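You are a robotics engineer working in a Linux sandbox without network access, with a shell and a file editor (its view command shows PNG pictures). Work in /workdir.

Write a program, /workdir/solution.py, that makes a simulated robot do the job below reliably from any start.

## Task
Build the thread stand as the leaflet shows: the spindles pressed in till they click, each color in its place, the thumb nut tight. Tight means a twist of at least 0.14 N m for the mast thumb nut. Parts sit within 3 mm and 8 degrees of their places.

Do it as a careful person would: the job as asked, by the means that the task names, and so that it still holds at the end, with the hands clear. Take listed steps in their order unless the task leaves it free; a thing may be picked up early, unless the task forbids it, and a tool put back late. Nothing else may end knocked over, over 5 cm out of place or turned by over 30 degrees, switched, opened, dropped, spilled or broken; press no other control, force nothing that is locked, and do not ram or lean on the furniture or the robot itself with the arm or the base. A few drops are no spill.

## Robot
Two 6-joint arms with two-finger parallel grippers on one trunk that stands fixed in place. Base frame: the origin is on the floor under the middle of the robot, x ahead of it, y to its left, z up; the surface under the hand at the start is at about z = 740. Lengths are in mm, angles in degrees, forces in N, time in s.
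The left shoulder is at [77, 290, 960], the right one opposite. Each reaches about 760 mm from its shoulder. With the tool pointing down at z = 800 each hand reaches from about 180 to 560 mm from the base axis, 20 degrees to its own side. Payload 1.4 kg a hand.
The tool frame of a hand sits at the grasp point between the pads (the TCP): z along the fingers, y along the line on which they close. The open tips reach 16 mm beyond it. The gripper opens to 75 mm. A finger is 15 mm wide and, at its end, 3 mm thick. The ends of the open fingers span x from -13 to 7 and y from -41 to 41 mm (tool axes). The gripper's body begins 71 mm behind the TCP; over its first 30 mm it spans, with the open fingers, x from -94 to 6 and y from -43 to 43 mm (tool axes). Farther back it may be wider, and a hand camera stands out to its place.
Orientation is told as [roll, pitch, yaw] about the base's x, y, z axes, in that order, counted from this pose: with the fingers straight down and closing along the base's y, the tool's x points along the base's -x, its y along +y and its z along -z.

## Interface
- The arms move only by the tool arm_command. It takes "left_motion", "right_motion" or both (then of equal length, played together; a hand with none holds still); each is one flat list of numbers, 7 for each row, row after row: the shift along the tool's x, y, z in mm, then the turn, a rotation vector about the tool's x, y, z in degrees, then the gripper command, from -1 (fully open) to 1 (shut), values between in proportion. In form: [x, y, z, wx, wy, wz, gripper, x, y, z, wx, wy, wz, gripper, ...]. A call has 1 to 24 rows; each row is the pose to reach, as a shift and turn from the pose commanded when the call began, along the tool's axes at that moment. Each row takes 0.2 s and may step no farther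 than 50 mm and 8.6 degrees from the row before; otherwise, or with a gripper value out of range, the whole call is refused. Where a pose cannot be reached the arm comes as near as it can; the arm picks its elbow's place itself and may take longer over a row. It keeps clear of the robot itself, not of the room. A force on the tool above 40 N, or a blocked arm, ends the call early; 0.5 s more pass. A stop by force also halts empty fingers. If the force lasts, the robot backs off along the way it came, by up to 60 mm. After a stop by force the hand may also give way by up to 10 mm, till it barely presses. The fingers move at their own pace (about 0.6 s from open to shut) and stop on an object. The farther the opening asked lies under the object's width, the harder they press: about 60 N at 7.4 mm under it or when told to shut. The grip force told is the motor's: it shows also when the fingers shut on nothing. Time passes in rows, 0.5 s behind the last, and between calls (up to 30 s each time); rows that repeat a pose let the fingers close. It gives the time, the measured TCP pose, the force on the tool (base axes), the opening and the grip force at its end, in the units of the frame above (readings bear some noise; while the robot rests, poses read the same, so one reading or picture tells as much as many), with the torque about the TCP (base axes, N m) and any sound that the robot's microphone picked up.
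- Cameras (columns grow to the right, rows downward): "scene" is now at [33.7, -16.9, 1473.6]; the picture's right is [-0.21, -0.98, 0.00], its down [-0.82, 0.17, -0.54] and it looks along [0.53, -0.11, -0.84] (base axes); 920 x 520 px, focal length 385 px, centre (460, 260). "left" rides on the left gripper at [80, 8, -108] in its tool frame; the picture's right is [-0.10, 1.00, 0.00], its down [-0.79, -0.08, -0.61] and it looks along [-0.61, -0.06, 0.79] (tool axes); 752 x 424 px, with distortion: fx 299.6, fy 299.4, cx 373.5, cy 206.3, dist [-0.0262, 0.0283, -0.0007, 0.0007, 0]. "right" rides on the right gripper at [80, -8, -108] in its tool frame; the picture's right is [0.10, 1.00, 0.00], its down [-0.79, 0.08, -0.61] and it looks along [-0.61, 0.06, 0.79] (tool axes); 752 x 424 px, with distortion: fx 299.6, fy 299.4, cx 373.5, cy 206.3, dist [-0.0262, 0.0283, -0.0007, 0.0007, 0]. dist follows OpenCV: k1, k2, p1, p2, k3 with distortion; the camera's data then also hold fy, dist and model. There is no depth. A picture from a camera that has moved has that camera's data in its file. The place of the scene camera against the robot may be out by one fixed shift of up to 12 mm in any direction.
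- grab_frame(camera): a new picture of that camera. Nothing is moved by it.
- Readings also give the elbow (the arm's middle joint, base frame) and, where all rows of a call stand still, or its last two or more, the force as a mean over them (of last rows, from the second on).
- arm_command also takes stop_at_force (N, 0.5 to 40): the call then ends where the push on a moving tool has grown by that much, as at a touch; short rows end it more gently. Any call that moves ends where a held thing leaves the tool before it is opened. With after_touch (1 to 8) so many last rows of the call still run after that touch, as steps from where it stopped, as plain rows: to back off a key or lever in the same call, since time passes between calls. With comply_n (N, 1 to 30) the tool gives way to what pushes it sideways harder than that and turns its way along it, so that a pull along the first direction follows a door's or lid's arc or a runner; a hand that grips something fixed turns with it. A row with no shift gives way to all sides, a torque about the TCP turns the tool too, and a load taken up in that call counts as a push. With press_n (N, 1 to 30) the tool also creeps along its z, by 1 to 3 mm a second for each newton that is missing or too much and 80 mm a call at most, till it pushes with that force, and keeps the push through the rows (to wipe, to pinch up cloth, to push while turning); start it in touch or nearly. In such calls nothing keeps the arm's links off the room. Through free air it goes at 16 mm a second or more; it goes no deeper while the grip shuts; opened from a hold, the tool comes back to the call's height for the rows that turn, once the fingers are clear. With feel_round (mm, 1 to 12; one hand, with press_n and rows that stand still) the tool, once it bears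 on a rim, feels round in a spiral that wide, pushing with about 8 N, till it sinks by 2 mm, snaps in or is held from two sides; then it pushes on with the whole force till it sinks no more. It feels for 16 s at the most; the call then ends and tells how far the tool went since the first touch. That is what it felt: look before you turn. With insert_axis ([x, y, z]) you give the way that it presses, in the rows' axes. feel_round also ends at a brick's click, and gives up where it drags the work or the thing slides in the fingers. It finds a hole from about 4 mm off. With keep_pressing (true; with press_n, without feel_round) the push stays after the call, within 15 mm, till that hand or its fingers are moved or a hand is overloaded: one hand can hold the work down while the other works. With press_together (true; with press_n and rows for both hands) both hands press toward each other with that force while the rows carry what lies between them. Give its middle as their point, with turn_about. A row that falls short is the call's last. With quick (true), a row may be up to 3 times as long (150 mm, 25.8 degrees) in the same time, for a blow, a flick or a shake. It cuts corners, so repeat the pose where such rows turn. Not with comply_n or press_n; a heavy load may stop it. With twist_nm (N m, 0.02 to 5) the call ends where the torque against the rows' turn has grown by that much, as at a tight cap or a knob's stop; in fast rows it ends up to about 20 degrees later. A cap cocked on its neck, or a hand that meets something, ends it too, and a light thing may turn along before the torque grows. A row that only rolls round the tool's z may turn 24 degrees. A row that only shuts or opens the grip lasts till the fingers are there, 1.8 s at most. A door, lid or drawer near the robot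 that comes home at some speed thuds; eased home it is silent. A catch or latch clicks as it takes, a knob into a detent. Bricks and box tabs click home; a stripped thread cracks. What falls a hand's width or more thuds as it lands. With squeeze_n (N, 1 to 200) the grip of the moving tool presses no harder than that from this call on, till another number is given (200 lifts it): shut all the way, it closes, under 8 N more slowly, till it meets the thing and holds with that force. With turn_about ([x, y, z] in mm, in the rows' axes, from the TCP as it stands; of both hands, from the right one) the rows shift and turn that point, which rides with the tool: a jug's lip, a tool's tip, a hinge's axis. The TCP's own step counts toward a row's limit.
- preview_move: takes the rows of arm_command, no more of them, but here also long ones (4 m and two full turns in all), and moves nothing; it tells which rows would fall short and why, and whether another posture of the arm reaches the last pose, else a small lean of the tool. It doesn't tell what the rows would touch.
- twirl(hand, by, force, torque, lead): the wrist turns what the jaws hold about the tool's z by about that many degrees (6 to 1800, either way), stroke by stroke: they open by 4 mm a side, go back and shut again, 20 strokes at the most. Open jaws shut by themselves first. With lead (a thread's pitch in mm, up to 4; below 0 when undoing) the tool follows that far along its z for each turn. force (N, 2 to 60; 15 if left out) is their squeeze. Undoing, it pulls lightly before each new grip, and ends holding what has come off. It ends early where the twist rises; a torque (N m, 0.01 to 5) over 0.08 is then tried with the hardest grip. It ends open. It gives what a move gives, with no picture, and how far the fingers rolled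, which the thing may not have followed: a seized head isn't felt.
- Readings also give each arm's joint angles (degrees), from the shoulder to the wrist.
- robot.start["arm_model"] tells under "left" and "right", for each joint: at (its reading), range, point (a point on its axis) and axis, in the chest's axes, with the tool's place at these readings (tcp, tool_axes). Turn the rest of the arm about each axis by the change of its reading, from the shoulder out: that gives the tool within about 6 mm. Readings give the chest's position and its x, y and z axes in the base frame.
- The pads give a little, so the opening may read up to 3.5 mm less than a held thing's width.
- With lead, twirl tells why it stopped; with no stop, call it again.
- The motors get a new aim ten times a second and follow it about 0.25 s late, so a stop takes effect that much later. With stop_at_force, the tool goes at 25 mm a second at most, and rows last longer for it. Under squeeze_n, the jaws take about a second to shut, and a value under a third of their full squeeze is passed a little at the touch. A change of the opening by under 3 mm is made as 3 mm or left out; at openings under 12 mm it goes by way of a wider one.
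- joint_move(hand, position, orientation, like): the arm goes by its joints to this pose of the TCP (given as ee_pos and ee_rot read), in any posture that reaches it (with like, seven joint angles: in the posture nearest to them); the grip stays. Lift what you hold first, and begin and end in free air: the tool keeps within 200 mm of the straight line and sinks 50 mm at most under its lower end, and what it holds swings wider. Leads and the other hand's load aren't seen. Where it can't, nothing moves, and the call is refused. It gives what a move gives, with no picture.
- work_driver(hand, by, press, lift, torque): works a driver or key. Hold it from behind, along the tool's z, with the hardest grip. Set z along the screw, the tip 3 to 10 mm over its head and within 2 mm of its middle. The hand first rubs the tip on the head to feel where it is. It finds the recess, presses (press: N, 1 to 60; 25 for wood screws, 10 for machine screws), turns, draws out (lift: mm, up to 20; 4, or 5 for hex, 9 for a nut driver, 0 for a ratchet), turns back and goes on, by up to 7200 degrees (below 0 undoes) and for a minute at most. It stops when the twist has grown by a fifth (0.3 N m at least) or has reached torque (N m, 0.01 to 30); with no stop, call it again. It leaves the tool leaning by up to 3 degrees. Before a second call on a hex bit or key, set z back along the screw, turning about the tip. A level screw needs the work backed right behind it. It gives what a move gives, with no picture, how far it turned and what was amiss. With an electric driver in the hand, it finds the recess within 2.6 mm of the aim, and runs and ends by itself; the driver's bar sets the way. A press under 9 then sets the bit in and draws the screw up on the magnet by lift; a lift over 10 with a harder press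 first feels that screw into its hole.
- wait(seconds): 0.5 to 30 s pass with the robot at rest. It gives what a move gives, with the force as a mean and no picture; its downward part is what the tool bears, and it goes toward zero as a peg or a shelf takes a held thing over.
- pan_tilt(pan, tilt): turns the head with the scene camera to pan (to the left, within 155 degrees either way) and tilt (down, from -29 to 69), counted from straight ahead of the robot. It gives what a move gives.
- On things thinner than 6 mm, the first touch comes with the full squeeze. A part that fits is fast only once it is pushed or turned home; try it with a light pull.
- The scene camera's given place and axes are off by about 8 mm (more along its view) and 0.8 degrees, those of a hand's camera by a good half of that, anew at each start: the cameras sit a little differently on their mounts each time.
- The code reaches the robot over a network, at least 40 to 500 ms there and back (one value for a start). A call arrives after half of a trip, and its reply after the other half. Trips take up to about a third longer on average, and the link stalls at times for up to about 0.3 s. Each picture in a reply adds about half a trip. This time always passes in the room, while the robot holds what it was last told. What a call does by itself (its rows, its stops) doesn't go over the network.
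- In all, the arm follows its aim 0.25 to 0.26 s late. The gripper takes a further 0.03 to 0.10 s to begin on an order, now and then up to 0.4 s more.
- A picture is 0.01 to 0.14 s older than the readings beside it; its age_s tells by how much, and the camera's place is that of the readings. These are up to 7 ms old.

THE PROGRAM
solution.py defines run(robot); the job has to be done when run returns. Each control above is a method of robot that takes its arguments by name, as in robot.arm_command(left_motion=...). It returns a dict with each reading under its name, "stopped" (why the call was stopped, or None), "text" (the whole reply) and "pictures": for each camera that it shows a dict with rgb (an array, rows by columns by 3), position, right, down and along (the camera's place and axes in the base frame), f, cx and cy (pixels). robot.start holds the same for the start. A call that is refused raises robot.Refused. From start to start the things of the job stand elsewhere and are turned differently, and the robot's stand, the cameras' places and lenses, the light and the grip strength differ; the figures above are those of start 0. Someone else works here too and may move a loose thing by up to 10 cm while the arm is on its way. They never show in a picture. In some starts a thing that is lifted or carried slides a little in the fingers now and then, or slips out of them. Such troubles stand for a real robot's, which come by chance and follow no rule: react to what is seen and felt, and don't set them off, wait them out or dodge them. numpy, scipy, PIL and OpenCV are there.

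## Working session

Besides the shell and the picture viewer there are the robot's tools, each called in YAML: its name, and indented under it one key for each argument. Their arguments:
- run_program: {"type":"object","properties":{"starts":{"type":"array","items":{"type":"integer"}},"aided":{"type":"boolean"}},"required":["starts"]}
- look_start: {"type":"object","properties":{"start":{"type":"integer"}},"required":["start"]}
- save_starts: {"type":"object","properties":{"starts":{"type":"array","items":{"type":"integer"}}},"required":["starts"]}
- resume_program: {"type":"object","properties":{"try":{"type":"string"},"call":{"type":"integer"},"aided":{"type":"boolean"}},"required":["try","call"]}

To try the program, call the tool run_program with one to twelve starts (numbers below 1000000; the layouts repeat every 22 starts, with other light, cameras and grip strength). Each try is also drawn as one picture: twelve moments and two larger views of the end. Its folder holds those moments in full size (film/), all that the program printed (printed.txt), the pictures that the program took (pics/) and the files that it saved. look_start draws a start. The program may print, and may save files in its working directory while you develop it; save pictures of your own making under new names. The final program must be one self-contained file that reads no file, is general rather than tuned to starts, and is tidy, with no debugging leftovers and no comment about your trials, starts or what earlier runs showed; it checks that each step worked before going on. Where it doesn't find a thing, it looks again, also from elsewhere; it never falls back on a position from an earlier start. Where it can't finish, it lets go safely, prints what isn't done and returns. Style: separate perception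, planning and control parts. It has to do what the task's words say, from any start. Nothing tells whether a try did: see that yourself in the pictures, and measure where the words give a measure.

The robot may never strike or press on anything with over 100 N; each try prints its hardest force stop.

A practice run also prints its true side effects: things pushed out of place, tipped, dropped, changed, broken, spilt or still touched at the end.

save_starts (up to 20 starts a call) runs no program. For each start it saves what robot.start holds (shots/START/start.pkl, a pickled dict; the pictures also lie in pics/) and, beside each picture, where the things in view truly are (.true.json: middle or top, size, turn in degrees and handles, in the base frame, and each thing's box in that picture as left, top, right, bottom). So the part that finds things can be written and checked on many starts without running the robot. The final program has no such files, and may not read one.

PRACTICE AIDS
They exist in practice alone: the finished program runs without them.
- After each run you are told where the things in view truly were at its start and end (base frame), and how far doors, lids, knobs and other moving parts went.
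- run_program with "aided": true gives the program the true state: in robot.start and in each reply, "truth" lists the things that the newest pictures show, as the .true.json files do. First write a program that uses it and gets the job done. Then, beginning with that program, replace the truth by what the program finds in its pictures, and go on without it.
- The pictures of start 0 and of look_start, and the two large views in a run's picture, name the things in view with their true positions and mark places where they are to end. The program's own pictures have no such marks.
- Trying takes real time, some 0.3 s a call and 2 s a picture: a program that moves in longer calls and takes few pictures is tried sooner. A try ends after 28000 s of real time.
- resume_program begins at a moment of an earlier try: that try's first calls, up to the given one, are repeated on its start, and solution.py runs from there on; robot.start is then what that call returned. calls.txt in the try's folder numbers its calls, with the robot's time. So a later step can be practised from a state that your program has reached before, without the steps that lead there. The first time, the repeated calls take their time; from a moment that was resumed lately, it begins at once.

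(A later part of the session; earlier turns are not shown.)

```bash
cd /workdir && cat src/g_planning.py src/h_control.py
```

```text
import copy
import numpy as np
from scipy.sparse.csgraph import dijkstra
from a_geometry import *
from c_things import *
from f_world import *

# ======================================================================== planning

BACK_OFF = 50.0
LIFT = 30.0
REGRIP_COST = 7.0
PINCH_OPENING = 24.0


def backed(tools, distance):
    """The tools drawn back and upward from what lies between their fingers."""
    closing = tools[..., :3, 1]
    upward = unit(Z - closing[..., 2:] * closing)
    return shifted(tools, distance * unit(upward - axis_of(tools)))


def opening_for(kind, grip):
    return float(min(2 * round(grip.width / 2 + kind.play), FULL_OPENING))


def forearm_gaps(arm, postures, obstacles):
    joints = apply(arm.calibration.robot_base, arm.chain.forward(postures)[1])
    points = np.concatenate([np.linspace(joints[:, 2], joints[:, 3], 8), joints[None, :, 4]])
    return np.array([shape.distance(apply(inverse(T), points)).min(0) - FOREARM_RADIUS for shape, T, _ in obstacles])


def posture_costs(arm, world, tools, without, least_slack):
    q = arm.postures_for(tools)
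    slack = arm.chain.slack(q)
    cost = (np.maximum(14 - slack, 0) / 7) ** 2 + ((q[:, 4] - 90) / 45) ** 2 + (q[:, 5] / 100) ** 2 + (q[:, 0] / 50) ** 4
    cost[slack < least_slack] = np.inf
    free = np.isfinite(cost)
    if free.any():
        cost[free] += np.where(forearm_gaps(arm, q[free], world.obstacles(arm, *without)).min(0) > 5, 0, np.inf)
    return cost


def crowding_costs(shape, poses, world, without, room=0.0):
    """What it costs for the shape to be at each of the poses; it may come close to the supports."""
    cost = np.zeros(len(poses))
    for other, where, doubt in [(*support, None) for support in world.supports()] + world.obstacles(*without):
        free = np.isfinite(cost)
        gaps = shape.gaps(poses[free], other, where, room + (1.0 if doubt is None else 10 + doubt)) - room
        if doubt is None:
            cost[free] += np.where(gaps > 0.2, 0, np.inf)
        else:
            cost[free] += np.where(gaps > 1 + doubt / 4, (np.maximum(10 + doubt - gaps, 0) / 7) ** 2, np.inf)
    return cost


def holding_costs(arm, world, part, T, tools, openings, rise, least_slack):
    """What it costs for the arm to be at each tool pose by the part at T, to raise it, and to back off from it."""
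    without = [part, *world.arms]
    stations = [tools, backed(tools, BACK_OFF), shifted(tools, rise * Z), backed(tools, 20), shifted(tools, rise / 2 * Z)]
    cost = np.zeros(len(tools))
    for station in stations[:3]:
        free = np.isfinite(cost)
        if free.any():
            cost[free] = np.maximum(cost[free], posture_costs(arm, world, station[free], without, least_slack))
    for opening in np.unique(openings):
        hand = hand_shape(arm.side, opening)
        chosen = np.flatnonzero(np.isfinite(cost) & (openings == opening))
        crowding = np.zeros(len(chosen))
        for i, station in enumerate(stations):
            free = np.isfinite(crowding)
            poses = station[chosen[free]]
            here = crowding_costs(hand, poses, world, without)
            if i in (0, 1, 3):
                here[hand.gaps(poses, part.shape, T, 1.0) < 0.2] = np.inf
            crowding[free] = np.maximum(crowding[free], here)
        cost[chosen] += crowding
    return cost


class Access:
    """For each of a part's grips, what it costs an arm to take the part at T, or to leave it there, and the tool's pose."""

    def __init__(self, arm, world, part, T, taking, wanted=True, rise=LIFT, least_slack=1.5):
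        kind = part.kind
        tools = T @ kind.turns @ np.array([grip.closing if taking else grip.holding for grip in kind.grips])[:, None]
        openings = np.broadcast_to([[opening_for(kind, grip)] for grip in kind.grips], tools.shape[:2])
        outward = unit((place_of(T) - arm.shoulder) * (1, 1, 0))
        tried = (axis_of(tools)[..., 2] < 0.2) & (tools[..., :3, 0] @ unit(outward + Z) < 0.3) & np.c_[wanted]
        costs = np.full(tried.shape, np.inf)
        costs[tried] = holding_costs(arm, world, part, T, tools[tried], openings[tried], rise, least_slack)
        self.arm, self.T, self.costs = arm, T, costs.min(1)
        self.usable = np.isfinite(self.costs)
        self.tools = tools[np.arange(len(tools)), costs.argmin(1)]


class Transfer:
    """Picking a part up and putting it down, with one arm and one grip."""

    def __init__(self, part, pick, place, final):
        costs = pick.costs + place.costs + [grip.cost + 3 * part.shunned.count(grip) for grip in part.kind.grips]
        best = costs.argmin()
        self.arm, self.grip, self.cost, self.final = pick.arm, part.kind.grips[best], costs[best], final
        self.tool_on_part, self.goal = inverse(pick.T) @ pick.tools[best], place.T


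def free_spots(world, part, arm):
    """Places on a level support, handy for the arm, that have room for the part and the hand."""
    xs, ys = grid(range(300, 521, 20), range(-400, 401, 20))
    points = apply(arm.calibration.robot_base, np.c_[xs, ys, 0 * xs])
    points[:, 2] = [support_level(point) for point in points]
    room = np.abs(BOARD_PLAN.distance(points)) + 25
    for shape, T, doubt in [(BEARERS, np.eye(4), 0), (RACK, np.eye(4), 0), *world.obstacles(part, *world.arms)]:
        room = np.minimum(room, shape.distance(apply(inverse(T), points + 12 * Z)) - doubt)
    reach = norm((points - arm.shoulder)[:, :2])
    costs = (np.maximum(part.shape.radius + 70 - room, 0) / 15) ** 2 + ((reach - 400) / 50) ** 2
    costs += norm(points - part.middle) / 200
    spots = []
    for point in points[np.argsort(costs)]:
        if len(spots) < 3 and all(norm(point - spot) > 110 for spot in spots):
            spots.append(point)
    return spots


def plan_staging(world, part, places=(), limit=np.inf):
    """The best transfer to a free spot, given the accesses to the goal; None unless all in all it costs under limit."""
    kind, best = part.kind, None
    handy = np.array([grip.cost < 1 for grip in kind.grips])
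    picks = [Access(arm, world, part, part.T, True) for arm in world.arms]
    for tilt, last_tilt in kind.rests.items():
        azimuths = [0] if tilt == 0 and kind.round else range(0, 360, 30)
        for pick in (pick for pick in picks if pick.usable.any()):
            for spot in free_spots(world, part, pick.arm)[:3 if len(azimuths) == 1 else 2]:
                for azimuth in azimuths:
                    rest, lying = kind.resting(spot, tilt, azimuth), kind.resting(spot, last_tilt, azimuth)
                    first = Transfer(part, pick, Access(pick.arm, world, part, rest, False, pick.usable), False)
                    if first.cost + REGRIP_COST >= limit:
                        continue
                    again = [Access(arm, world, part, lying, True, kind.sound) for arm in world.arms]
                    onward = [Transfer(part, *pair, True).cost for pair in zip(again, places)]
                    onward += [3 * REGRIP_COST + access.costs[handy].min() for access in again] + [9 * REGRIP_COST]
                    if first.cost + REGRIP_COST + min(onward) < limit:
                        best, limit = first, first.cost + REGRIP_COST + min(onward)
        if best and limit < 9 * REGRIP_COST:
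            break
    return best


def plan_transfer(world, part, goal, rise):
    """The first transfer on the cheapest way to bring the part to its goal, or None."""
    places = [Access(arm, world, part, goal, False, part.kind.sound, rise, 4.0) for arm in world.arms]
    direct = min((Transfer(part, Access(place.arm, world, part, part.T, True, place.usable), place, True)
                  for place in places), key=lambda transfer: transfer.cost)
    is_good = direct.cost < (1.5 if part.kind.round else 4) * REGRIP_COST
    staging = None if is_good else plan_staging(world, part, places, direct.cost)
    return staging or (direct if np.isfinite(direct.cost) else None)


def stays_handy(world, part, stand):
    """Whether a hand could still take the part well with all of the stand (shapes and poses) built."""
    later = copy.copy(world)
    later.fixtures = world.fixtures + stand
    later.parts = [other for other in world.parts if other.kind is part.kind]
    return any(Access(arm, later, part, part.T, True, part.kind.sound).costs.min() < 4 for arm in world.arms)


def plan_placing(arm, world, goal, rise):
    """The best of the goal's like poses for the part as it now lies in the hand, or None."""
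    part = arm.held
    goals = goal @ part.kind.turns
    openings = np.full(len(goals), arm.release_opening)
    costs = holding_costs(arm, world, part, goal, goals @ inverse(arm.in_hand), openings, rise, 1.5)
    return goals[costs.argmin()] if np.isfinite(costs.min()) else None


def plan_strokes(world, nut):
    """An arm, and the grip and the turns about the nut's axis with which it can best turn the nut clockwise."""
    plans, without = [], [nut, *world.arms]
    for arm in world.arms:
        angles = bearing(place_of(nut.T) - arm.shoulder) + steps(90, 3)[::-1]
        for tilt in (45, 50, 55, 60, 65, 70):
            grip = Grip(over_tips(4.5, 7, tilt), 28, 7, tilt)
            tools = pose(turn_about(Z, angles), place_of(nut.T)) @ grip.holding
            costs = posture_costs(arm, world, tools, without, 7.0)
            costs += crowding_costs(hand_shape(arm.side, opening_for(NUT, grip)), tools, world, without)
            free = np.flatnonzero(np.isfinite(costs))
            run = max(np.split(free, np.flatnonzero(np.diff(free) > 1) + 1), key=len)
            while len(run) > 38:
                run = run[1:] if costs[run[0]] > costs[run[-1]] else run[:-1]
            if len(run) > 8:
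                plans.append((tilt / 5 - len(run), arm, grip, angles[run[0]], angles[run[-1]]))
    return min(plans, key=lambda plan: plan[0])[1:] if plans else None


def plan_pinch(world, bar, goal):
    """An arm and a tool pose at which its fingers shut on one of the bar's outer wires, with the bar at goal; or None."""
    grips = [Grip((-48, y, 4), 2.5, 8, tilt, lean, cost=tilt_cost(tilt, 55) + (lean / 20) ** 2)
             for y in (-75, 75) for tilt in range(30, 71, 10) for lean in (-15, 0, 15)]
    tools = goal @ np.array([grip.holding for grip in grips])
    plans = [(cost + grip.cost, arm, tool) for arm in world.arms for grip, tool, cost in
             zip(grips, tools, holding_costs(arm, world, bar, goal, tools, np.full(len(tools), PINCH_OPENING), 0.0, 3.0))]
    cost, arm, tool = min(plans, key=lambda plan: plan[0])
    return (arm, tool) if np.isfinite(cost) else None


def plan_lookout(arm, world, target, subjects=(), sights=(), elevation=55.0, distance=200.0):
    """Tool poses from which the camera sees the target well, from other sides than sights; each after its cost."""
    azimuths, tilts, dips, distances = grid(bearing(target - arm.shoulder) + steps(75, 15), range(0, 76, 15), (12, 24),
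                                            (180, 225, 290, 360))
    tools = tool_pose(np.zeros(3), azimuths, tilts)
    cameras = tools @ arm.mount
    lines = (axes_of(cameras) @ turn_about(X, dips))[..., 2]
    eyes = target - distances[:, None] * lines
    tools = shifted(tools, eyes - place_of(cameras))
    costs = posture_costs(arm, world, tools, (), 4.0) + np.abs(distances - distance) / 50
    costs += ((90 - angle_between(lines, -Z) - elevation) / 25) ** 2
    for sight in sights:
        costs += (np.maximum(np.abs(angle_between(lines, sight) - 90) - 35, 0) / 12) ** 2
    for probe in target + 8 * np.r_[np.eye(3), -np.eye(3)[:2]]:
        hidden = [shape.hides(apply(inverse(T), probe), apply(inverse(T), eyes))
                  for shape, T in world.occluders(*subjects) + world.grippers(arm)]
        costs += 1.5 * np.any(hidden, 0)
    free = np.isfinite(costs)
    costs[free] += crowding_costs(arm.shape, tools[free], world, [arm], room=12.0)
    return [(costs[i], arm, tools[i]) for i in np.flatnonzero(np.isfinite(costs))]


def plan_route(arm, world, goal, room=20.0):
    """Postures that lead the arm, and what it holds, to the goal posture clear of everything; or None."""
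    start = arm.posture
    bodies = [(arm.shape, np.eye(4))] + ([(arm.held.shape, arm.in_hand)] if arm.held else [])
    obstacles = [(*support, 0.0) for support in world.supports()] + world.obstacles(arm, arm.held)

    def gaps(postures):
        tools = arm.tools_at(postures)
        return np.r_[[shape.gaps(tools @ offset, other, where, room + doubt) - doubt
                      for shape, offset in bodies for other, where, doubt in obstacles],
                     forearm_gaps(arm, postures, obstacles)]

    end_gaps, end_tools = gaps(np.array([start, goal])), arm.tools_at(np.array([start, goal]))

    def is_clear(postures):
        apart = np.maximum(norm(place_of(arm.tools_at(postures))[:, None] - place_of(end_tools)) - 15, 0)
        needed = np.minimum((end_gaps[:, None] - 1.5 + 0.2 * apart).min(-1), room - 0.1)
        return (gaps(postures) >= needed).all(0)

    def is_open(a, b):
        return is_clear(np.linspace(a, b, int(np.abs(b - a).max() / 2) + 3)).all()

    if is_open(start, goal):
        return [start, goal]
    ends = [shifted(T, up * Z + back * unit((arm.shoulder - place_of(T)) * (1, 1, 0)))
            for T in end_tools for up, back in ((40, 0), (90, 30), (150, 80), (30, 70), (90, 140), (220, 140))]
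    random = np.random.default_rng(0)
    scattered = np.linspace(start, goal, 40) + random.normal(size=(40, 6)) * (12, 18, 18, 20, 15, 25) - (0, 15, 0, 0, 0, 0)
    nodes = np.r_[arm.postures_for(np.array(ends)), scattered]
    nodes = nodes[arm.chain.slack(nodes) > 1]
    nodes = np.r_[[start, goal], nodes[is_clear(nodes)]]
    lengths = norm((nodes[:, None] - nodes) * (1, 1, 0.8, 0.5, 0.5, 0.3)) + 8
    checked = set()
    for _ in range(120):
        distances, before = dijkstra(lengths, directed=False, indices=1, return_predecessors=True)
        if not np.isfinite(distances[0]):
            break
        route = [0]
        while route[-1] != 1:
            route.append(before[route[-1]])
        blocked = next((leg for leg in zip(route, route[1:]) if leg not in checked and not is_open(*nodes[list(leg)])), None)
        if blocked is None:
            return list(nodes[route])
        checked.update(zip(route, route[1:route.index(blocked[1])]))
        lengths[blocked] = lengths[blocked[::-1]] = 0
    return None
import numpy as np
from scipy.spatial.transform import Rotation
from a_geometry import *
from b_kinematics import *
from c_things import *
from d_fitting import *
from e_calibration import *
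from f_world import *

# ======================================================================== control: the arms


class Link:
    """The robot's controls, its latest readings, and what its microphone picked up."""

    def __init__(self, robot):
        self.robot, self.readings, self.arms, self.heard = robot, robot.start, [], []

    def call(self, name, **arguments):
        try:
            reply = getattr(self.robot, name)(**arguments)
        except self.robot.Refused as refusal:
            raise Mishap(f"{name} was refused: {refusal}")
        self.heard += [line for line in reply["text"].splitlines() if line.startswith("heard")]
        if "left_ee_pos" in reply:
            self.readings = reply
            for arm in self.arms:
                arm.update()
        return reply

    def view(self, camera):
        return View(self.call("grab_frame", camera=camera)["pictures"][camera])


class Head:
    """The camera on the robot's head, and its pose in the world's frame."""

    def __init__(self, link, camera):
        self.link, self.camera = link, camera

    def view(self):
        """A picture with the arms masked out."""
        view = self.link.view("scene")
        view.camera = self.camera
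        for arm in self.link.arms:
            for body in arm.bodies:
                view.blocked |= view.silhouette(*body, grow=8)
        return view


class Arm:
    """One arm with its gripper and camera. Poses are true poses in the world's frame, but for the reading and the aim."""

    STIFFNESS = np.array([80, 80, 80, 10, 10, 10.0])  # of the joints, in N m per radian

    def __init__(self, link, name):
        self.link, self.name = link, name
        self.side = 1 if name == "left" else -1
        self.chain, self.mount = Chain(self.side), camera_mount(self.side)
        self.held, self.in_hand, self.as_gripped, self.held_width = None, None, None, 0.0
        self.release_opening = FULL_OPENING
        self.aim, self.grip = self._reading(), -1.0
        self.calibration = Calibration(self.chain, np.eye(4), self.chain.solve(self.aim))
        self.update()
        link.arms.append(self)

    def read(self, key):
        return np.array(self.link.readings[f"{self.name}_{key}"], float)

    def _reading(self):
        return pose(Rotation.from_euler("xyz", self.read("ee_rot"), degrees=True).as_matrix() @ DOWN, self.read("ee_pos"))

    def update(self):
        self.reading, self.opening = self._reading(), float(self.read("grip_width"))
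        self.posture = self.chain.nearest(self.reading)
        self.calibration.follow(self.posture)
        self.tool = self.calibration.true_pose(self.reading)
        if self.held:
            self.held.T = self.tool @ self.in_hand

    def hold(self, part, in_hand):
        self.held, self.in_hand, self.as_gripped, self.held_width = part, in_hand, in_hand, self.opening
        self.update()

    def check_hold(self):
        if self.held and self.opening < self.held_width / 3:
            part, self.held = self.held, None
            part.T = None
            raise Mishap(f"the {part.name} slipped out of the {self.name} hand")

    @property
    def shape(self):
        return hand_shape(self.side, round(self.opening))

    @property
    def bodies(self):
        """The hand and the forearm: their shapes and poses."""
        elbow, wrist = apply(self.calibration.robot_base, self.chain.forward(self.posture)[1][2:4])
        return [(self.shape, self.tool), (FOREARM, pose(swing(Z, wrist - elbow), elbow))]

    @property
    def shoulder(self):
        return apply(self.calibration.robot_base, self.chain.points[0])

    def postures_for(self, tools):
        return self.chain.solve(self.calibration.reading_for(tools, rounds=2))

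    def tools_at(self, postures):
        return nudged(self.calibration.robot_base @ self.chain.forward(postures)[0], self.calibration.error(postures))

    def view(self):
        """A picture from the hand's camera, with the gripper masked out."""
        view = self.link.view(self.name)
        view.camera = self.tool @ self.mount
        view.blocked |= view.silhouette(gripper_shape(round(self.opening)), self.tool, grow=3)
        return view

    def play(self, aims, **options):
        """Sends the arm through these aims, one row each. Gives the reason if it was stopped on the way."""
        aims = self.chain.forward(self.chain.nearest(np.asarray(aims)))[0]
        for first in range(0, len(aims), 24):
            rows = inverse(self.aim) @ aims[first:first + 24]
            rows = np.c_[place_of(rows), turn_of(axes_of(rows)), np.full(len(rows), self.grip)]
            stopped = self.link.call("arm_command", **{self.name + "_motion": rows.ravel().tolist()}, **options)["stopped"]
            self.aim = aims[first:first + 24][-1]
            if stopped:
                self.jump(self.reading)
            self.check_hold()
            if stopped:
                return stopped
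        return None

    def must_play(self, aims, **options):
        stopped = self.play(aims, **options)
        if stopped:
            raise Mishap(f"the {self.name} arm was stopped: {stopped}")

    def jump(self, reading):
        """Goes by the joints to a reading, which also makes the commanded pose known exactly."""
        q = self.chain.nearest(reading)
        reading = self.chain.forward(q)[0]
        angles = Rotation.from_matrix(axes_of(reading) @ DOWN).as_euler("xyz", degrees=True)
        reply = self.link.call("joint_move", hand=self.name, position=place_of(reading).tolist(),
                               orientation=angles.tolist(), like=[q[0], q[1], 0.0, *q[2:]])
        self.aim = self.reading if reply["stopped"] else reading

    def follow(self, route):
        """Goes through the postures after the first, straight in the joints."""
        start = self.chain.nearest(self.aim)
        for end in route[1:]:
            way = self.chain.forward(np.linspace(start, end, 21))[0]
            moves = difference(way[1:], way[:-1])
            length = 20 * max(norm(moves[:, :3]).max() / 40, norm(moves[:, 3:]).max() / 7.5)
            pieces = int(length / 14) + 1
            shares = np.concatenate([(piece + eased(length / pieces)) / pieces for piece in range(pieces)])
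            for postures in np.split(start + np.outer(shares, end - start), pieces):
                self.must_play(self.chain.forward(postures)[0])
            start = end

    def nudge(self, twist, pace=8.0):
        """Moves the aim by a twist in the robot's axes, in rows of pace mm at most."""
        shares = eased(max(norm(twist[:3]), 4 * norm(twist[3:])) / pace)
        self.must_play(nudged(self.aim, np.outer(shares, twist)))

    def glide(self, T, pace=8.0, force=np.zeros(3)):
        """Sends the tool straight to T, there to push with this force."""
        self.nudge(difference(self.loaded(self.calibration.reading_for(T), force), self.aim), pace)

    def relax(self):
        """Takes the push off what the hand touches."""
        self.nudge(difference(self.reading, self.aim), pace=5.0)

    @property
    def lead(self):
        """The pose that fine moves go by: that of the held part, else that of the tool."""
        return self.held.T if self.held else self.tool

    def correct(self, twist, pace=3.0):
        """Moves the aim by as much as should give the lead this twist."""
        target = moved(self.tool, twist, place_of(self.lead))
        self.nudge(difference(self.calibration.reading_for(target), self.reading), pace)

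    def shift(self, by, pace=8.0):
        self.correct(np.r_[by, 0, 0, 0], pace)

    def settle(self, T, across=0.6, along=2.0, tries=6):
        """Corrects the aim till the lead is at T."""
        for _ in range(tries):
            miss = difference(T, self.lead)
            if norm(miss[:2]) < across and abs(miss[2]) < along and norm(miss[3:]) < 0.8:
                break
            self.correct(miss * (0.8, 0.8, 0.6, 0.7, 0.7, 0.7))

    def loaded(self, aims, forces):
        """The aims at which the soft joints push with these forces while the tool stays where the given aims have it."""
        q = self.chain.nearest(aims)
        T, points, axes = self.chain.forward(q)
        levers = np.cross(axes, place_of(T)[..., None, :] - points) / 1000
        torques = (levers * (forces @ axes_of(self.calibration.robot_base))[..., None, :]).sum(-1)
        return self.chain.forward(q + np.degrees(torques / self.STIFFNESS))[0]

    @property
    def push(self):
        """The force with which the joints push the tool, by how far it trails its aim."""
        _, points, axes = self.chain.forward(self.posture)
        levers = np.cross(axes, place_of(self.reading) - points) / 1000
        compliance = levers.T @ (levers / self.STIFFNESS[:, None]) * 1000
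        return axes_of(self.calibration.robot_base) @ np.linalg.solve(compliance, place_of(self.aim) - place_of(self.reading))

    def open_to(self, opening, then=()):
        self.grip = float(np.clip(1 - 2 * opening / FULL_OPENING, -1, 1))
        self.must_play([self.aim, *then])

    def close(self, force, then=()):
        self.grip = 1.0
        self.must_play([self.aim, self.aim, *then], squeeze_n=force)

    def close_and_twist(self, force, aims, torque):
        """Grips and goes through the aims. Tells whether the torque against their turn grew to this."""
        self.grip = 1.0
        return self.play([self.aim, self.aim, *aims], squeeze_n=force, twist_nm=torque) is not None
```

```bash
cd /workdir && cat src/i_survey.py src/j_sight.py
```

```text
from itertools import permutations
import cv2
import numpy as np
from a_geometry import *
from c_things import *
from d_fitting import *
from e_calibration import *
from f_world import *
from tracing import trace

# ======================================================================== perception: surveying the table

BOARD_HEIGHT = 751.0  # in the robot's frame
ZONE = (-290, 310), (-580, 550)  # the table round the board


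def shade(rgb):
    return np.log(rgb + 3).mean(-1)


def tint(rgb):
    return -np.diff(np.log(rgb + 3), axis=-1)


def is_green(rgb):
    red_green, green_blue = np.moveaxis(tint(rgb), -1, 0)
    greenness = green_blue - red_green
    return (greenness - np.median(greenness) > 0.12) & (red_green < -0.04)


def is_wood(rgb):
    tints = tint(rgb)
    return norm(tints - np.median(tints, (0, 1)) - (0.12, 0.28)) < 0.16


def ramp(values, low, high):
    return np.clip((values - low) / (high - low), 0, 1)


def likeness(part, rgb, ground):
    """How well colours suit the part (0 to 1), given the colour of the ground beside them."""
    darkest, lightest = part.kind.shades
    relative = shade(rgb) - shade(ground)
    off = norm(tint(rgb) - TINTS[part.colour]) / (0.45 if part.colour else 0.17)
    return ramp(off, 1.5, 0.7) * ramp(relative, darkest - 0.2, darkest) * ramp(relative, lightest + 0.3, lightest)


def disc(radius):
    return cv2.getStructuringElement(cv2.MORPH_ELLIPSE, (2 * int(radius) + 1,) * 2)


def has_its_colour(view, part, T, others):
    """Whether the picture has the part's colour where the part would show at T."""
    nearer = [(shape, where) for shape, where in others if norm(apply(where, shape.middle) - view.eye) < norm(place_of(T) - view.eye)]
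    free = ~np.any([view.blocked, *(view.silhouette(*other) for other in nearer)], 0)
    shown = view.silhouette(part.shape, T)
    inside, around = free & (shown > 0), free & (cv2.dilate(shown, disc(14)) > cv2.dilate(shown, disc(4)))
    if inside.sum() < 20 or around.sum() < 20:
        return False
    return likeness(part, view.rgb[inside], np.median(view.rgb[around], 0)).mean() > 0.3


def patches(mask, count=12):
    """The rows and columns of the largest connected patches."""
    _, labels, stats, _ = cv2.connectedComponentsWithStats(np.uint8(mask))
    return [np.nonzero(labels == i) for i in 1 + np.argsort(-stats[1:, cv2.CC_STAT_AREA])[:count]]


class Map:
    """A picture laid out flat on a level, as if seen from straight above."""

    STEP = 2.0

    def __init__(self, view, xs, ys, level=0.0):
        self.view = view
        self.points = np.stack(np.meshgrid(np.arange(*xs, self.STEP), np.arange(*ys, self.STEP), level, indexing="ij"), -1)[:, :, 0]
        self.pixels = view.project(self.points).astype(np.float32)
        self.rgb = self.warp(cv2.GaussianBlur(view.rgb, (0, 0), 0.6))

    def warp(self, image):
        return cv2.remap(np.float32(image), self.pixels, None, cv2.INTER_LINEAR)

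    def plates(self, has_colour, length, width):
        """The poses of patches of about this size, with y along their length."""
        for patch in patches(cv2.morphologyEx(np.uint8(has_colour(self.rgb)), cv2.MORPH_OPEN, disc(width / 70))):
            middle, sides, angle = cv2.minAreaRect(np.float32(self.points[patch][:, :2]))
            if 0.65 < max(sides) / length < 1.3 and 0.5 < min(sides) / width < 1.5:
                yield pose(turn_about(Z, (angle + 90 * (sides[0] > sides[1]) + 90) % 180 - 90), (*middle, 0))


class Survey(Map):
    """A map of what stands out from the bare table, board and base."""

    def __init__(self, view, world):
        super().__init__(view, *ZONE)
        self.world, self.ground = world, np.zeros_like(self.rgb)
        edge, seen = BOARD_PLAN.distance(self.points), self.warp(view.blocked == 0) > 0.99
        base = self.warp(view.silhouette(BASE, world.base, grow=1)) > 0
        for region, core in ((edge <= 0, (edge < -4) & ~base), (edge > 0, (edge > 14) & ~base), (base, base)):
            if (core & seen).sum() > 50:
                self.ground[region] = self._typical(core & seen)[region]
        lighter, recoloured = shade(self.rgb) - shade(self.ground), norm(tint(self.rgb) - tint(self.ground))
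        contrast = np.hypot(np.where(base, 0, lighter) / 0.22, recoloured / 0.16)
        self.novelty = ramp(contrast, 0.3, 1.0)
        self.counts = seen & ((edge < -3) | (edge > 9) | (lighter > 0) | (contrast > 4))

    def _typical(self, mask):
        """The usual colour round each place, by the places in the mask."""
        weights = np.float32(mask & (norm(tint(self.rgb) - tint(np.median(self.rgb[mask], 0))) < 0.15))[..., None] + 1e-6
        smooth = cv2.blur(self.rgb * weights, (41, 41)) / cv2.blur(weights, (41, 41))[..., None]
        return np.float32(cv2.medianBlur(np.uint8(np.where(weights > 0.5, self.rgb, smooth).clip(0, 255)), 37))

    def clutter(self):
        """Shapes round the large coloured things that lie beside the board."""
        coloured = (norm(tint(self.rgb)) > 0.55) & (BOARD_PLAN.distance(self.points) > 6)
        shapes = []
        for patch in patches(cv2.morphologyEx(np.uint8(coloured), cv2.MORPH_OPEN, disc(17))):
            points = self.view.on_level(self.pixels[patch], TABLE + 20)[:, :2]
            rim = cv2.approxPolyDP(cv2.convexHull(np.float32(points)), 3, True)[:, 0]
            rings = ((rim, 0), (rim, 20), (rim + 22 * unit(points.mean(0) - rim), 55))
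            shapes.append(Shape().hull([(*point, TABLE + z) for ring, z in rings for point in ring]))
        return shapes

    def spots(self, part, count=8):
        """Rough poses at which the part seems to lie among the things that are known, the likeliest first."""
        known = [(RACK, np.eye(4)), (BEARERS, np.eye(4)), *self.world.occluders(part), *self.world.clutter]
        covered = self.warp(np.any([self.view.silhouette(*thing, grow=1) for thing in known], 0)) > 0
        weights = np.float32(self.counts & ~covered)
        evidence = np.float32(self.novelty * likeness(part, self.rgb, self.ground) * weights)
        rests, scores = part.kind.usual_rests(), []
        for rest in rests:
            inner = self._footprint(part.shape, rest)
            outer = cv2.dilate(inner, disc(9)) - cv2.dilate(inner, disc(3))
            inside, outside = (cv2.filter2D(evidence, -1, kernel) / (cv2.filter2D(weights, -1, kernel) + 0.25 * kernel.sum())
                               for kernel in (inner, outer))
            scores.append(inside - outside)
        best, which, spots = np.max(scores, 0), np.argmax(scores, 0), []
        while len(spots) < count and best.max() > 0.08:
            cell = np.unravel_index(best.argmax(), best.shape)
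            rest, level = rests[which[cell]], self.world.level_at(self.points[cell])
            middle = self.view.on_level(self.pixels[cell], level + apply(rest, part.shape.middle)[2])
            sharpness, T = self._outlined(part, shifted(rest, (*middle[:2], level)), known)
            spots.append((best[cell] * sharpness, T))
            best[norm(self.points - self.points[cell]) < part.shape.radius / 2 + 18] = 0
        return best_of(spots, count)

    def _footprint(self, shape, T):
        reach = int(shape.radius / self.STEP) + 10
        kernel = np.zeros((2 * reach + 1,) * 2, np.float32)
        for corners in shape.corners:
            cv2.fillConvexPoly(kernel, cv2.convexHull(np.int32(np.rint(apply(T, corners)[:, 1::-1] / self.STEP + reach))), 1)
        return kernel

    def _outlined(self, part, T, known):
        """How well the part's edges match the picture near T, and the pose at which they do so best."""
        freedom = Freedom(apply(T, part.shape.middle), scatter((10, 10, 0), 0))
        reach = (6 + part.shape.radius / 4) * self.view.scale(freedom.pivot)
        score, twists = search(self.view, [Body(part.shape, T, freedom)], {}, freedom, reach, known, 1.5)
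        return score, displaced(T, [freedom], twists)


def find_board(view):
    """The poses of the robot and of the head's camera in the world's frame, from a picture of that camera; or None."""
    bodies = [Body(BOARD, np.eye(4)), Body(MAST.shape, MAST_ON_BEARERS), Body(BAR.shape, BAR_ON_BEARERS),
              *(Body(SPINDLE.shape, seat) for seat in RACK_SEATS)]
    for plate in Map(view, (200, 900), (-650, 650), BOARD_HEIGHT).plates(is_wood, np.ptp(BOARD_Y), np.ptp(BOARD_X)):
        seen = view.at(inverse(plate @ at(-np.mean(BOARD_X), 0, BOARD_HEIGHT)) @ view.camera)
        seen.freedoms = [Freedom(np.zeros(3), scatter(10, (0.8, 0.8, 1.5)))]
        fit = anchor(seen, bodies, [])
        trace("note", "board", fit.support())
        if fit.support() > 0.4:
            camera = displaced(seen.camera, seen.freedoms, fit.twists)
            R = turn_about(Z, bearing((camera @ inverse(view.camera))[:3, 0]))
            return pose(R, (*(place_of(camera) - R @ view.eye)[:2], -BOARD_HEIGHT)), camera
    return None


def find_base(view, world):
    """The base's pose by a picture from a camera whose pose is known, however the base was moved; or None."""
    guesses = [world.base] + [shifted(plate, support_level(place_of(plate)) * Z) @ pose(turn_about(Z, angle))
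                              for plate in Map(view, *ZONE, 14.0).plates(is_green, 220, 113) for angle in (0, 180)]
    fits = []
    for guess in guesses:
        for angle in (0, -5, 5):
            freedom = Freedom(place_of(guess), scatter((12, 12, 0), (0, 0, 5)))
            bodies = [Body(BASE, guess, freedom)]
            bodies += [Body(part.shape, guess @ inverse(world.base) @ part.T, freedom) for part in world.seated]
            others = world.occluders(*world.seated)
            start = search(view, bodies, {freedom: np.r_[np.zeros(5), angle]}, freedom, 25 * view.scale(freedom.pivot), others)[1]
            fit = Fit([view], bodies, start, others, (3, 2, 1, 0.6), 2.0)
            fits.append((fit.support(), fit.support(), fit.pose(bodies[0])))
    support, T = best_of(fits, 1)[0]
    trace("note", "base", support, difference(T, np.eye(4)))
    return T if support > 0.4 else None


def read_leaflet(view):
    """The cones' colours from left to right in the leaflet's picture from above, and a shape round the leaflet; or None."""
    flat = Map(view, (BOARD_X[1], 600), ZONE[1], TABLE)
    for patch in patches(cv2.morphologyEx(np.uint8(is_green(flat.rgb)), cv2.MORPH_CLOSE, disc(2)), 4):
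        (near, right), (far, left) = np.percentile(flat.points[patch][:, :2], (1, 99), axis=0)
        if not (90 < left - right < 220 and far - near > 40):
            continue
        along, across = (flat.points[..., 0] - near) / (far - near), (left - flat.points[..., 1]) / (left - right)
        thirds = [tint(flat.rgb[(np.abs(along - 0.27) < 0.23) & (np.abs(across - middle) < 0.11)]) for middle in (0.17, 0.5, 0.83)]
        scores = [(sum(np.percentile(third @ unit(TINTS[colour]), 85) for third, colour in zip(thirds, order)), order)
                  for order in permutations(COLOURS)]
        (runner_up, _), (best, order) = sorted(scores)[-2:]
        trace("note", "leaflet", order, best, runner_up, near, left)
        if best > runner_up + 0.25:
            sheet = [(near + x, y, TABLE + z) for x, z in ((-29, 0), (60, 300), (140, 0)) for y in (right - 50, left + 270)]
            return order, Shape().hull(sheet)
    return None
import numpy as np
from a_geometry import *
from c_things import *
from d_fitting import *
from e_calibration import *
from f_world import *
from i_survey import *
from tracing import trace

# ======================================================================== perception: the parts in the hands' cameras

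FOUND = 0.33  # the least share of a part's edges that must show where they should


class Sighting:
    """Pictures from the arms' cameras, placed by the board, the base and what sits on it. Parts can be fitted in."""

    def __init__(self, world, arms):
        self.world, self.twists = world, {}
        self.hands = {arm: Freedom(place_of(arm.tool), arm.calibration.spread()) for arm in arms}
        self.base = Body(BASE, world.base, Freedom(place_of(world.base), world.base_covariance))
        self.board, self.parts = Body(BOARD, np.eye(4)), {}
        for part in world.seated:
            self.parts[part] = self.seated_body(part, part.place, part.kind.slack)
        self.views = [self._placed_view(arm) for arm in arms]

    def seated_body(self, part, place, slack):
        host = self.parts[place.host] if place.host else self.base
        T = host.T @ place.offset
        return Body(part.shape, T, Freedom(place_of(T), scatter(*slack)), *host.freedoms)

    @property
    def bodies(self):
        return [self.board, self.base, *self.parts.values()]

    def _placed_view(self, arm):
        view = arm.view()
        view.occluders, view.freedoms = self.world.grippers(arm), [self.hands[arm]]
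        fit = anchor(view, self.bodies, self.world.occluders(*self.parts))
        holds = fit.support() > 0.3 and len(fit.matches()) > 50
        view.ignored = [body for body in self.bodies if not holds or fit.support(body) < 0.25]
        if holds:
            self.twists.update(fit.twists)
        trace("anchor", self, arm, view, fit)
        return view

    def match(self, part, guesses, reach, tries):
        """Bodies and their fits, from the first of the guesses (a body and its twist) and the best that a search finds."""
        view = self.views[0]
        others = self.world.occluders(part, *self.parts)
        others += [(body.shape, displaced(body.T, body.freedoms, self.twists)) for body in self.bodies]
        scored = []
        for body, twist in guesses:
            freedom = body.freedoms[0]
            score, twists = search(view, [body], {**self.twists, freedom: twist}, freedom, reach * view.scale(freedom.pivot), others)
            scored.append((score, body, twists))
        body, twist = guesses[0]
        return [(body, Fit([view], [body], twists, others, (4, 2, 1.2, 0.8), 2.0, only=body.freedoms[:1]))
                for body, twists in [(body, {**self.twists, body.freedoms[0]: twist}), *best_of(scored, tries)]]

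    def find(self, part, guesses, reach):
        """Fits the part in, if the first view shows it within reach mm of one of the guesses."""
        body, fit = max(self.match(part, guesses, reach, 2), key=lambda pair: pair[1].merit)
        trace("find", self, part, body, fit)
        if fit.support() > FOUND:
            self.parts[part], self.twists = body, fit.twists
        return fit.support() > FOUND

    def conclude(self):
        """Fits everything together, and updates the world and the arms' calibration by it."""
        world = self.world
        fit = Fit(self.views, self.bodies, self.twists, world.occluders(*self.parts), (4, 2, 1.2, 0.8, 0.6), 2.5)
        world.base, world.base_covariance = fit.pose(self.base), fit.covariance(self.base.freedoms[0])
        for part, body in self.parts.items():
            part.T = fit.pose(body)
        for arm, freedom in self.hands.items():
            if arm.held in self.parts:
                arm.in_hand = inverse(nudged(arm.tool, fit.twists.get(freedom, np.zeros(6)))) @ arm.held.T
            arm.calibration.learn(fit.twists.get(freedom, np.zeros(6)), fit.covariance(freedom))
            arm.update()
        trace("conclude", self, fit)
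        return fit


def lying_body(shape, T, level, doubt, turn_doubt):
    spreads = ((doubt, doubt, 0.4), (0.2, 0.2, turn_doubt)) if level else ((doubt, doubt, 2.0), turn_doubt + 2)
    return Body(shape, T, Freedom(apply(T, shape.middle), scatter(*spreads)))


def attitudes(world, part):
    """The poses in which a part that was spotted may lie: those that are level, and the others."""
    kind, middle = part.kind, part.middle
    ground = (*middle[:2], world.level_at(middle))
    if min(kind.rests):
        turns = bearing(axis_of(part.T)) + np.r_[steps(9, 3), steps(9, 3) + 180]
        return [kind.resting(ground, min(kind.rests), azimuth) for azimuth in turns], []
    if not kind.round:
        turns = bearing(part.T[:3, 0]) + np.r_[steps(12, 4), steps(12, 4) + 180]
        return [kind.resting(ground, tilt, azimuth) for azimuth in turns for tilt in (0, 180)], []
    low = (*middle[:2], min(world.level_at(middle + 14 * out) for out in heading(np.arange(4) * 90)))
    tilted = [kind.resting(low, tilt, azimuth) for tilt in range(16, 130, 16)
              for azimuth in np.arange(0, 360, 16 / np.sin(np.radians(tilt)))]
    upright = [kind.resting(ground, tilt, 0) for tilt in ((0,) if kind is BOBBIN else (0, 180))]
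    return upright + [kind.resting(ground, max(kind.rests), azimuth) for azimuth in range(0, 360, 8)], tilted


def recognise(world, arm, part):
    """Fits a part that was only spotted into a new picture, however it may lie.

    Gives how well it shows (0 to 1), its pose, and whether it lies level.
    """
    sighting, found = Sighting(world, [arm]), []
    sighting.conclude()
    for is_level, poses in zip((True, False), attitudes(world, part)):
        spreads = scatter((12, 12, 0.6), (0.3, 0.3, 5)) if is_level else scatter((12, 12, 4), 8)
        guesses = [(Body(part.shape, T, Freedom(apply(T, part.shape.middle), spreads)), np.zeros(6)) for T in poses]
        for body, fit in sighting.match(part, guesses, 10 + part.shape.radius / 2, 6) if guesses else []:
            found.append((fit.merit + 0.06 * is_level, fit.support(), fit.pose(body), is_level))
    support, T, is_level = best_of(found, 1)[0]
    solids = [(BASE, world.base)] + [(other.shape, other.T) for other in world.placed(part) if other.doubt <= 2]
    overlap = -min(part.shape.gaps(T[None], *solid)[0] for solid in solids)
    is_there = overlap < 3 and has_its_colour(sighting.views[0].at(arm.tool @ arm.mount), part, T, world.occluders(part))
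    trace("recognise", part, support, T, is_level, overlap, is_there)
    return support * is_there, T, is_level


def see_lying(world, arm, part):
    """Corrects the pose of a loose part by a new picture. Tells whether it is still there."""
    sighting = Sighting(world, [arm])
    found = sighting.find(part, [(lying_body(part.shape, part.T, part.level, part.doubt + 1, 2), np.zeros(6))], part.doubt + 8)
    sighting.conclude()
    if found:
        part.doubt = 2.0
    return found


def see_held(world, arm, helper=None):
    """Corrects how the part lies in the arm's hand; None if it isn't there.

    Gives the lines of sight along which both it and the stand showed.
    """
    part, pivot, axes = arm.held, place_of(arm.tool), axes_of(arm.tool)
    sighting = Sighting(world, [arm, helper] if helper else [arm])
    wobble = part.kind.wobble
    slide = Freedom(pivot, scatter((1.5, 0.6, 1.5), (wobble, 5, wobble), axes))
    body = Body(part.shape, arm.tool @ arm.as_gripped, slide, sighting.hands[arm])
    known = twist_about(pivot, part.T, body.T)
    guesses = [(body, known + np.r_[0, 0, 0, axes[:, 1] * angle]) for angle in sorted(steps(16, 4), key=abs)]
    if not sighting.find(part, guesses, 8):
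        return None
    fit = sighting.conclude()
    return [place_of(part.T) - view.eye for view in sighting.views
            if fit.support(body, view) > 0.25 and len(fit.matches(view=view)) > len(fit.matches(body, view)) + 60]


def see_seated(world, arms, part, place):
    """The twist by which the part is off its place; None if it doesn't show on the place's axis."""
    sighting = Sighting(world, arms)
    body = sighting.seated_body(part, place, ((2, 2, 8), 3))
    found = sighting.find(part, [(body, np.r_[0, 0, height, 0, 0, 0]) for height in np.arange(0, ENTRY[part.kind] + 1, 4)], 3)
    sighting.conclude()
    miss = difference(part.T, world.pose_of(place)) if found else None
    trace("note", "seated", part.name, miss)
    return miss


def see_stand(world, arm, part=None):
    """Updates the arm's calibration and the stand's pose. Tells whether the seated part, or the base, shows."""
    sighting = Sighting(world, [arm])
    return sighting.conclude().support(sighting.parts[part] if part else sighting.base) > FOUND
```

```bash
cd /workdir && cat src/k_handling.py src/l_finding.py
```

```text
import numpy as np
from a_geometry import *
from c_things import *
from f_world import *
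from g_planning import *
from h_control import *
from j_sight import *
from tracing import trace

# ======================================================================== control: handling the parts

HOVER = 7.0


def parking_reading(arm):
    return tool_pose((220, 430 * arm.side, 1010), 25 * arm.side)


def travel(world, arm, T):
    route = plan_route(arm, world, arm.postures_for(T))
    if route is None:
        raise Mishap(f"the {arm.name} arm has no free way")
    arm.follow(route)


def park(world, arm):
    if norm(place_of(arm.reading) - place_of(parking_reading(arm))) > 20:
        travel(world, arm, arm.calibration.true_pose(parking_reading(arm)))


def other_arm(world, arm):
    return next(other for other in world.arms if other is not arm)


def post_lookout(world, arms, target, **wishes):
    """Sends the arm that is best placed for it to look at the target. Gives that arm, or None."""
    plans = [plan for arm in arms for plan in plan_lookout(arm, world, target, **wishes)]
    for cost, arm, tool in sorted(plans, key=lambda plan: plan[0])[:30:3]:
        route = plan_route(arm, world, arm.postures_for(tool))
        trace("lookout", arm, cost, tool, route)
        if route:
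            arm.follow(route)
            return arm
    return None


def take(world, part, transfer, rise=LIFT):
    """Grips the part as planned and lifts it."""
    arm, grip, planned = transfer.arm, transfer.grip, part.middle
    park(world, other_arm(world, arm))
    arm.release_opening = opening_for(part.kind, grip)
    arm.open_to(arm.release_opening)
    travel(world, arm, backed(part.T @ transfer.tool_on_part, BACK_OFF))
    for distance in (18, 3):
        if not see_lying(world, arm, part) or norm(part.middle - planned) > 8:
            part.doubt = 12.0
            arm.glide(backed(arm.tool, 30))
            raise Mishap(f"the {part.name} isn't where it was")
        arm.glide(backed(part.T @ transfer.tool_on_part, distance), pace=5.0)
    tool = part.T @ transfer.tool_on_part
    arm.settle(tool, across=1.0, along=1.2)
    arm.close(part.kind.squeeze)
    trace("closed", arm, part, tool)
    if not -4.5 < arm.opening - grip.width < 5 or arm.opening < grip.width / 4:
        part.doubt = 8.0
        part.shunned.append(grip)
        arm.open_to(arm.release_opening)
        arm.glide(backed(tool, BACK_OFF))
        raise Mishap(f"the fingers missed the {part.name}")
    off = difference(inverse(arm.tool) @ tool, np.eye(4)) * (1, 0, 1, 0, 1, 0)
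    arm.hold(part, nudged(np.eye(4), off) @ inverse(grip.holding))
    arm.shift(rise * Z, pace=5.0)
    see_held(world, arm)


def let_go(arm):
    """Opens the fingers round what they hold, and backs off."""
    arm.relax()
    arm.held = None
    arm.open_to(arm.release_opening)
    arm.glide(backed(arm.tool, BACK_OFF), pace=6.0)


def height_over(goal, T):
    return (place_of(T) - place_of(goal)) @ axis_of(goal)


def raised(goal, height):
    return shifted(goal, height * axis_of(goal))


def carry_over(world, arm, goal, rise):
    """Brings the held part to rise mm over the goal, turned as suits the arm."""
    goal = plan_placing(arm, world, goal, rise)
    if goal is None:
        raise Mishap(f"the {arm.held.name} lies badly in the hand")
    travel(world, arm, raised(goal, rise) @ inverse(arm.in_hand))


def set_down(world, arm, goal):
    """Puts the held part down on a level support."""
    part = arm.held
    goal = plan_placing(arm, world, goal, LIFT)
    if goal is None:
        raise Mishap(f"the {part.name} lies badly in the hand")
    travel(world, arm, shifted(goal, LIFT * Z) @ inverse(arm.in_hand))
    see_held(world, arm)
    goal = part.kind.like(goal, part.T)
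    arm.glide(shifted(goal, HOVER * Z) @ inverse(arm.in_hand), pace=5.0)
    arm.settle(shifted(goal, 5 * Z), across=2.0)
    arm.shift(-9 * Z, pace=2.0)
    let_go(arm)
    part.doubt = 8.0
    trace("set_down", part)


def put_aside(world, arm):
    """Puts the held part down at a free spot, in whatever way it can lie there."""
    part = arm.held
    for spot in free_spots(world, part, arm):
        for tilt in part.kind.rests:
            for azimuth in range(0, 1 if part.kind.round and not tilt else 360, 30):
                goal = part.kind.resting(spot, tilt, azimuth)
                if plan_placing(arm, world, goal, LIFT) is not None:
                    return set_down(world, arm, goal)
    raise Mishap(f"the {part.name} can't be put down")


def withdraw(world, arm):
    """Takes the hand, and what it holds, clear of whatever it is near."""
    solids = [(BASE, world.base), (BOARD, np.eye(4)), (TABLE_TOP, np.eye(4)), *world.occluders(arm.held)]

    def room(shape, T):
        return min(shape.gaps(T[None], *solid)[0] for solid in solids)

    if arm.held:
        rise = next((rise for rise in range(0, 90, 5) if room(arm.held.shape, shifted(arm.held.T, rise * Z)) > 5), 0)
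        if rise:
            arm.glide(shifted(arm.tool, rise * Z), pace=4.0)
    elif room(arm.shape, arm.tool) < 10:
        arm.open_to(max(arm.opening, arm.release_opening))
        arm.glide(backed(arm.tool, BACK_OFF), pace=6.0)
import numpy as np
from k_handling import *
from tracing import trace

# ======================================================================== control: looking for things

HEAD_POSES = ((0, 55), (18, 48), (-18, 48), (0, 42), (0, 65))


def survey_room(link, world):
    """Finds the board, the base and what stands about, and reads the leaflet. Gives the cones' colours in their order."""
    for pan, tilt in HEAD_POSES:
        link.call("pan_tilt", pan=pan, tilt=tilt)
        view = link.view("scene")
        board = find_board(view)
        leaflet = board and read_leaflet(view.at(board[1]))
        if leaflet:
            break
    else:
        raise Mishap("the parts board and the leaflet don't show")
    (robot_base, camera), (colours, sheet) = board, leaflet
    for arm in world.arms:
        arm.calibration = Calibration(arm.chain, robot_base, arm.posture)
        arm.update()
    world.head = Head(link, camera)
    world.fixtures = [(TRUNK, robot_base), (BEYOND_TABLE, np.eye(4))]
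    world.clutter = [(shape, np.eye(4)) for shape in (sheet, *Survey(view.at(camera), world).clutter())]
    return colours


def find_stand(world):
    """Finds the base afresh with the head's camera, if need be with the arms out of the way."""
    for arm in (None, *world.arms):
        if arm:
            park(world, arm)
        T = find_base(world.head.view(), world)
        if T is not None:
            return world.move_base(T)
    raise Mishap("the base doesn't show")


def calibrate(world, arm):
    """Finds where the hand's camera sits and how the arm's readings are off, by looking at the base."""
    mount, good_looks = None, 0
    for x, y, elevation, distance in ((0, 0, 60, 290), (0, 60, 40, 225), (30, 130, 70, 225), (0, 0, 45, 360), (0, 40, 70, 290)):
        if post_lookout(world, [arm], apply(world.base, (x, y * arm.side, 10)), elevation=elevation, distance=distance):
            if mount is None:
                mount = find_camera_mount(arm.link.view(arm.name), arm.side, arm.opening)
                arm.mount = arm.mount if mount is None else mount
            good_looks += see_stand(world, arm)
        if good_looks == 3:
            return park(world, arm)
    raise Mishap(f"the {arm.name} hand's camera doesn't show the base")


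def free_arms(world):
    return [arm for arm in world.arms if not arm.held]


def locate(world, part):
    """Takes a close look at a part whose place is roughly known, and more from elsewhere if in doubt.

    Tells whether it is there.
    """
    sights, results = [], []
    for _ in range(3):
        arm = post_lookout(world, free_arms(world), part.middle, subjects=[part], sights=sights)
        if arm is None:
            break
        sights.append(part.middle - place_of(arm.tool @ arm.mount))
        support, T, is_level = recognise(world, arm, part)
        middle = apply(T, part.shape.middle)
        agreeing = [result for result in results if min(support, result[0]) > 0.4 and norm(middle - result[3]) < 6]
        results.append((support, T, is_level, middle))
        if agreeing or support > (0.58 if is_level else 0.64):
            part.T, part.level, _ = best_of([results[-1], *agreeing], 1)[0]
            part.doubt = 2.0
            return True
        if len(results) > 1 and max(result[0] for result in results) < 0.4:
            break
    return False


def overviews(world):
    """Pictures that cover the table: from the head, then from the hands."""
    for arm in world.arms:
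        park(world, arm)
    yield world.head.view()
    for x, y in ((0, 0), (-120, 200), (-120, -200), (120, 200), (120, -200), (-40, 380), (-40, -380), (140, 0), (-170, 0)):
        arm = post_lookout(world, free_arms(world), np.array([x, y, 0.0]), distance=290.0)
        if arm:
            sighting = Sighting(world, [arm])
            sighting.conclude()
            yield sighting.views[0].at(arm.tool @ arm.mount)


def search_for(world, part):
    """Looks all over the table for a part that isn't where it was thought to be."""
    part.T, tried = None, []
    for number, view in enumerate(overviews(world)):
        for T in Survey(view, world).spots(part)[:2 if number else 4]:
            middle = apply(T, part.shape.middle)
            if sum(norm(middle - other) < 15 for other in tried) < 1 + (number > 2):
                tried.append(middle)
                part.T, part.doubt = T, 12.0
                if locate(world, part):
                    return
                part.T = None
    raise Mishap(f"the {part.name} doesn't show anywhere")


def spot_parts(world):
    """Gives each part that has no place yet a rough one, by the head's camera."""
    survey = Survey(world.head.view(), world)
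    for part in world.parts:
        if part.T is None:
            part.T, part.doubt = next(iter(survey.spots(part)), None), 12.0


def make_sure_of(world, part):
    if part.T is None or part.doubt > 2 and not locate(world, part):
        search_for(world, part)
```

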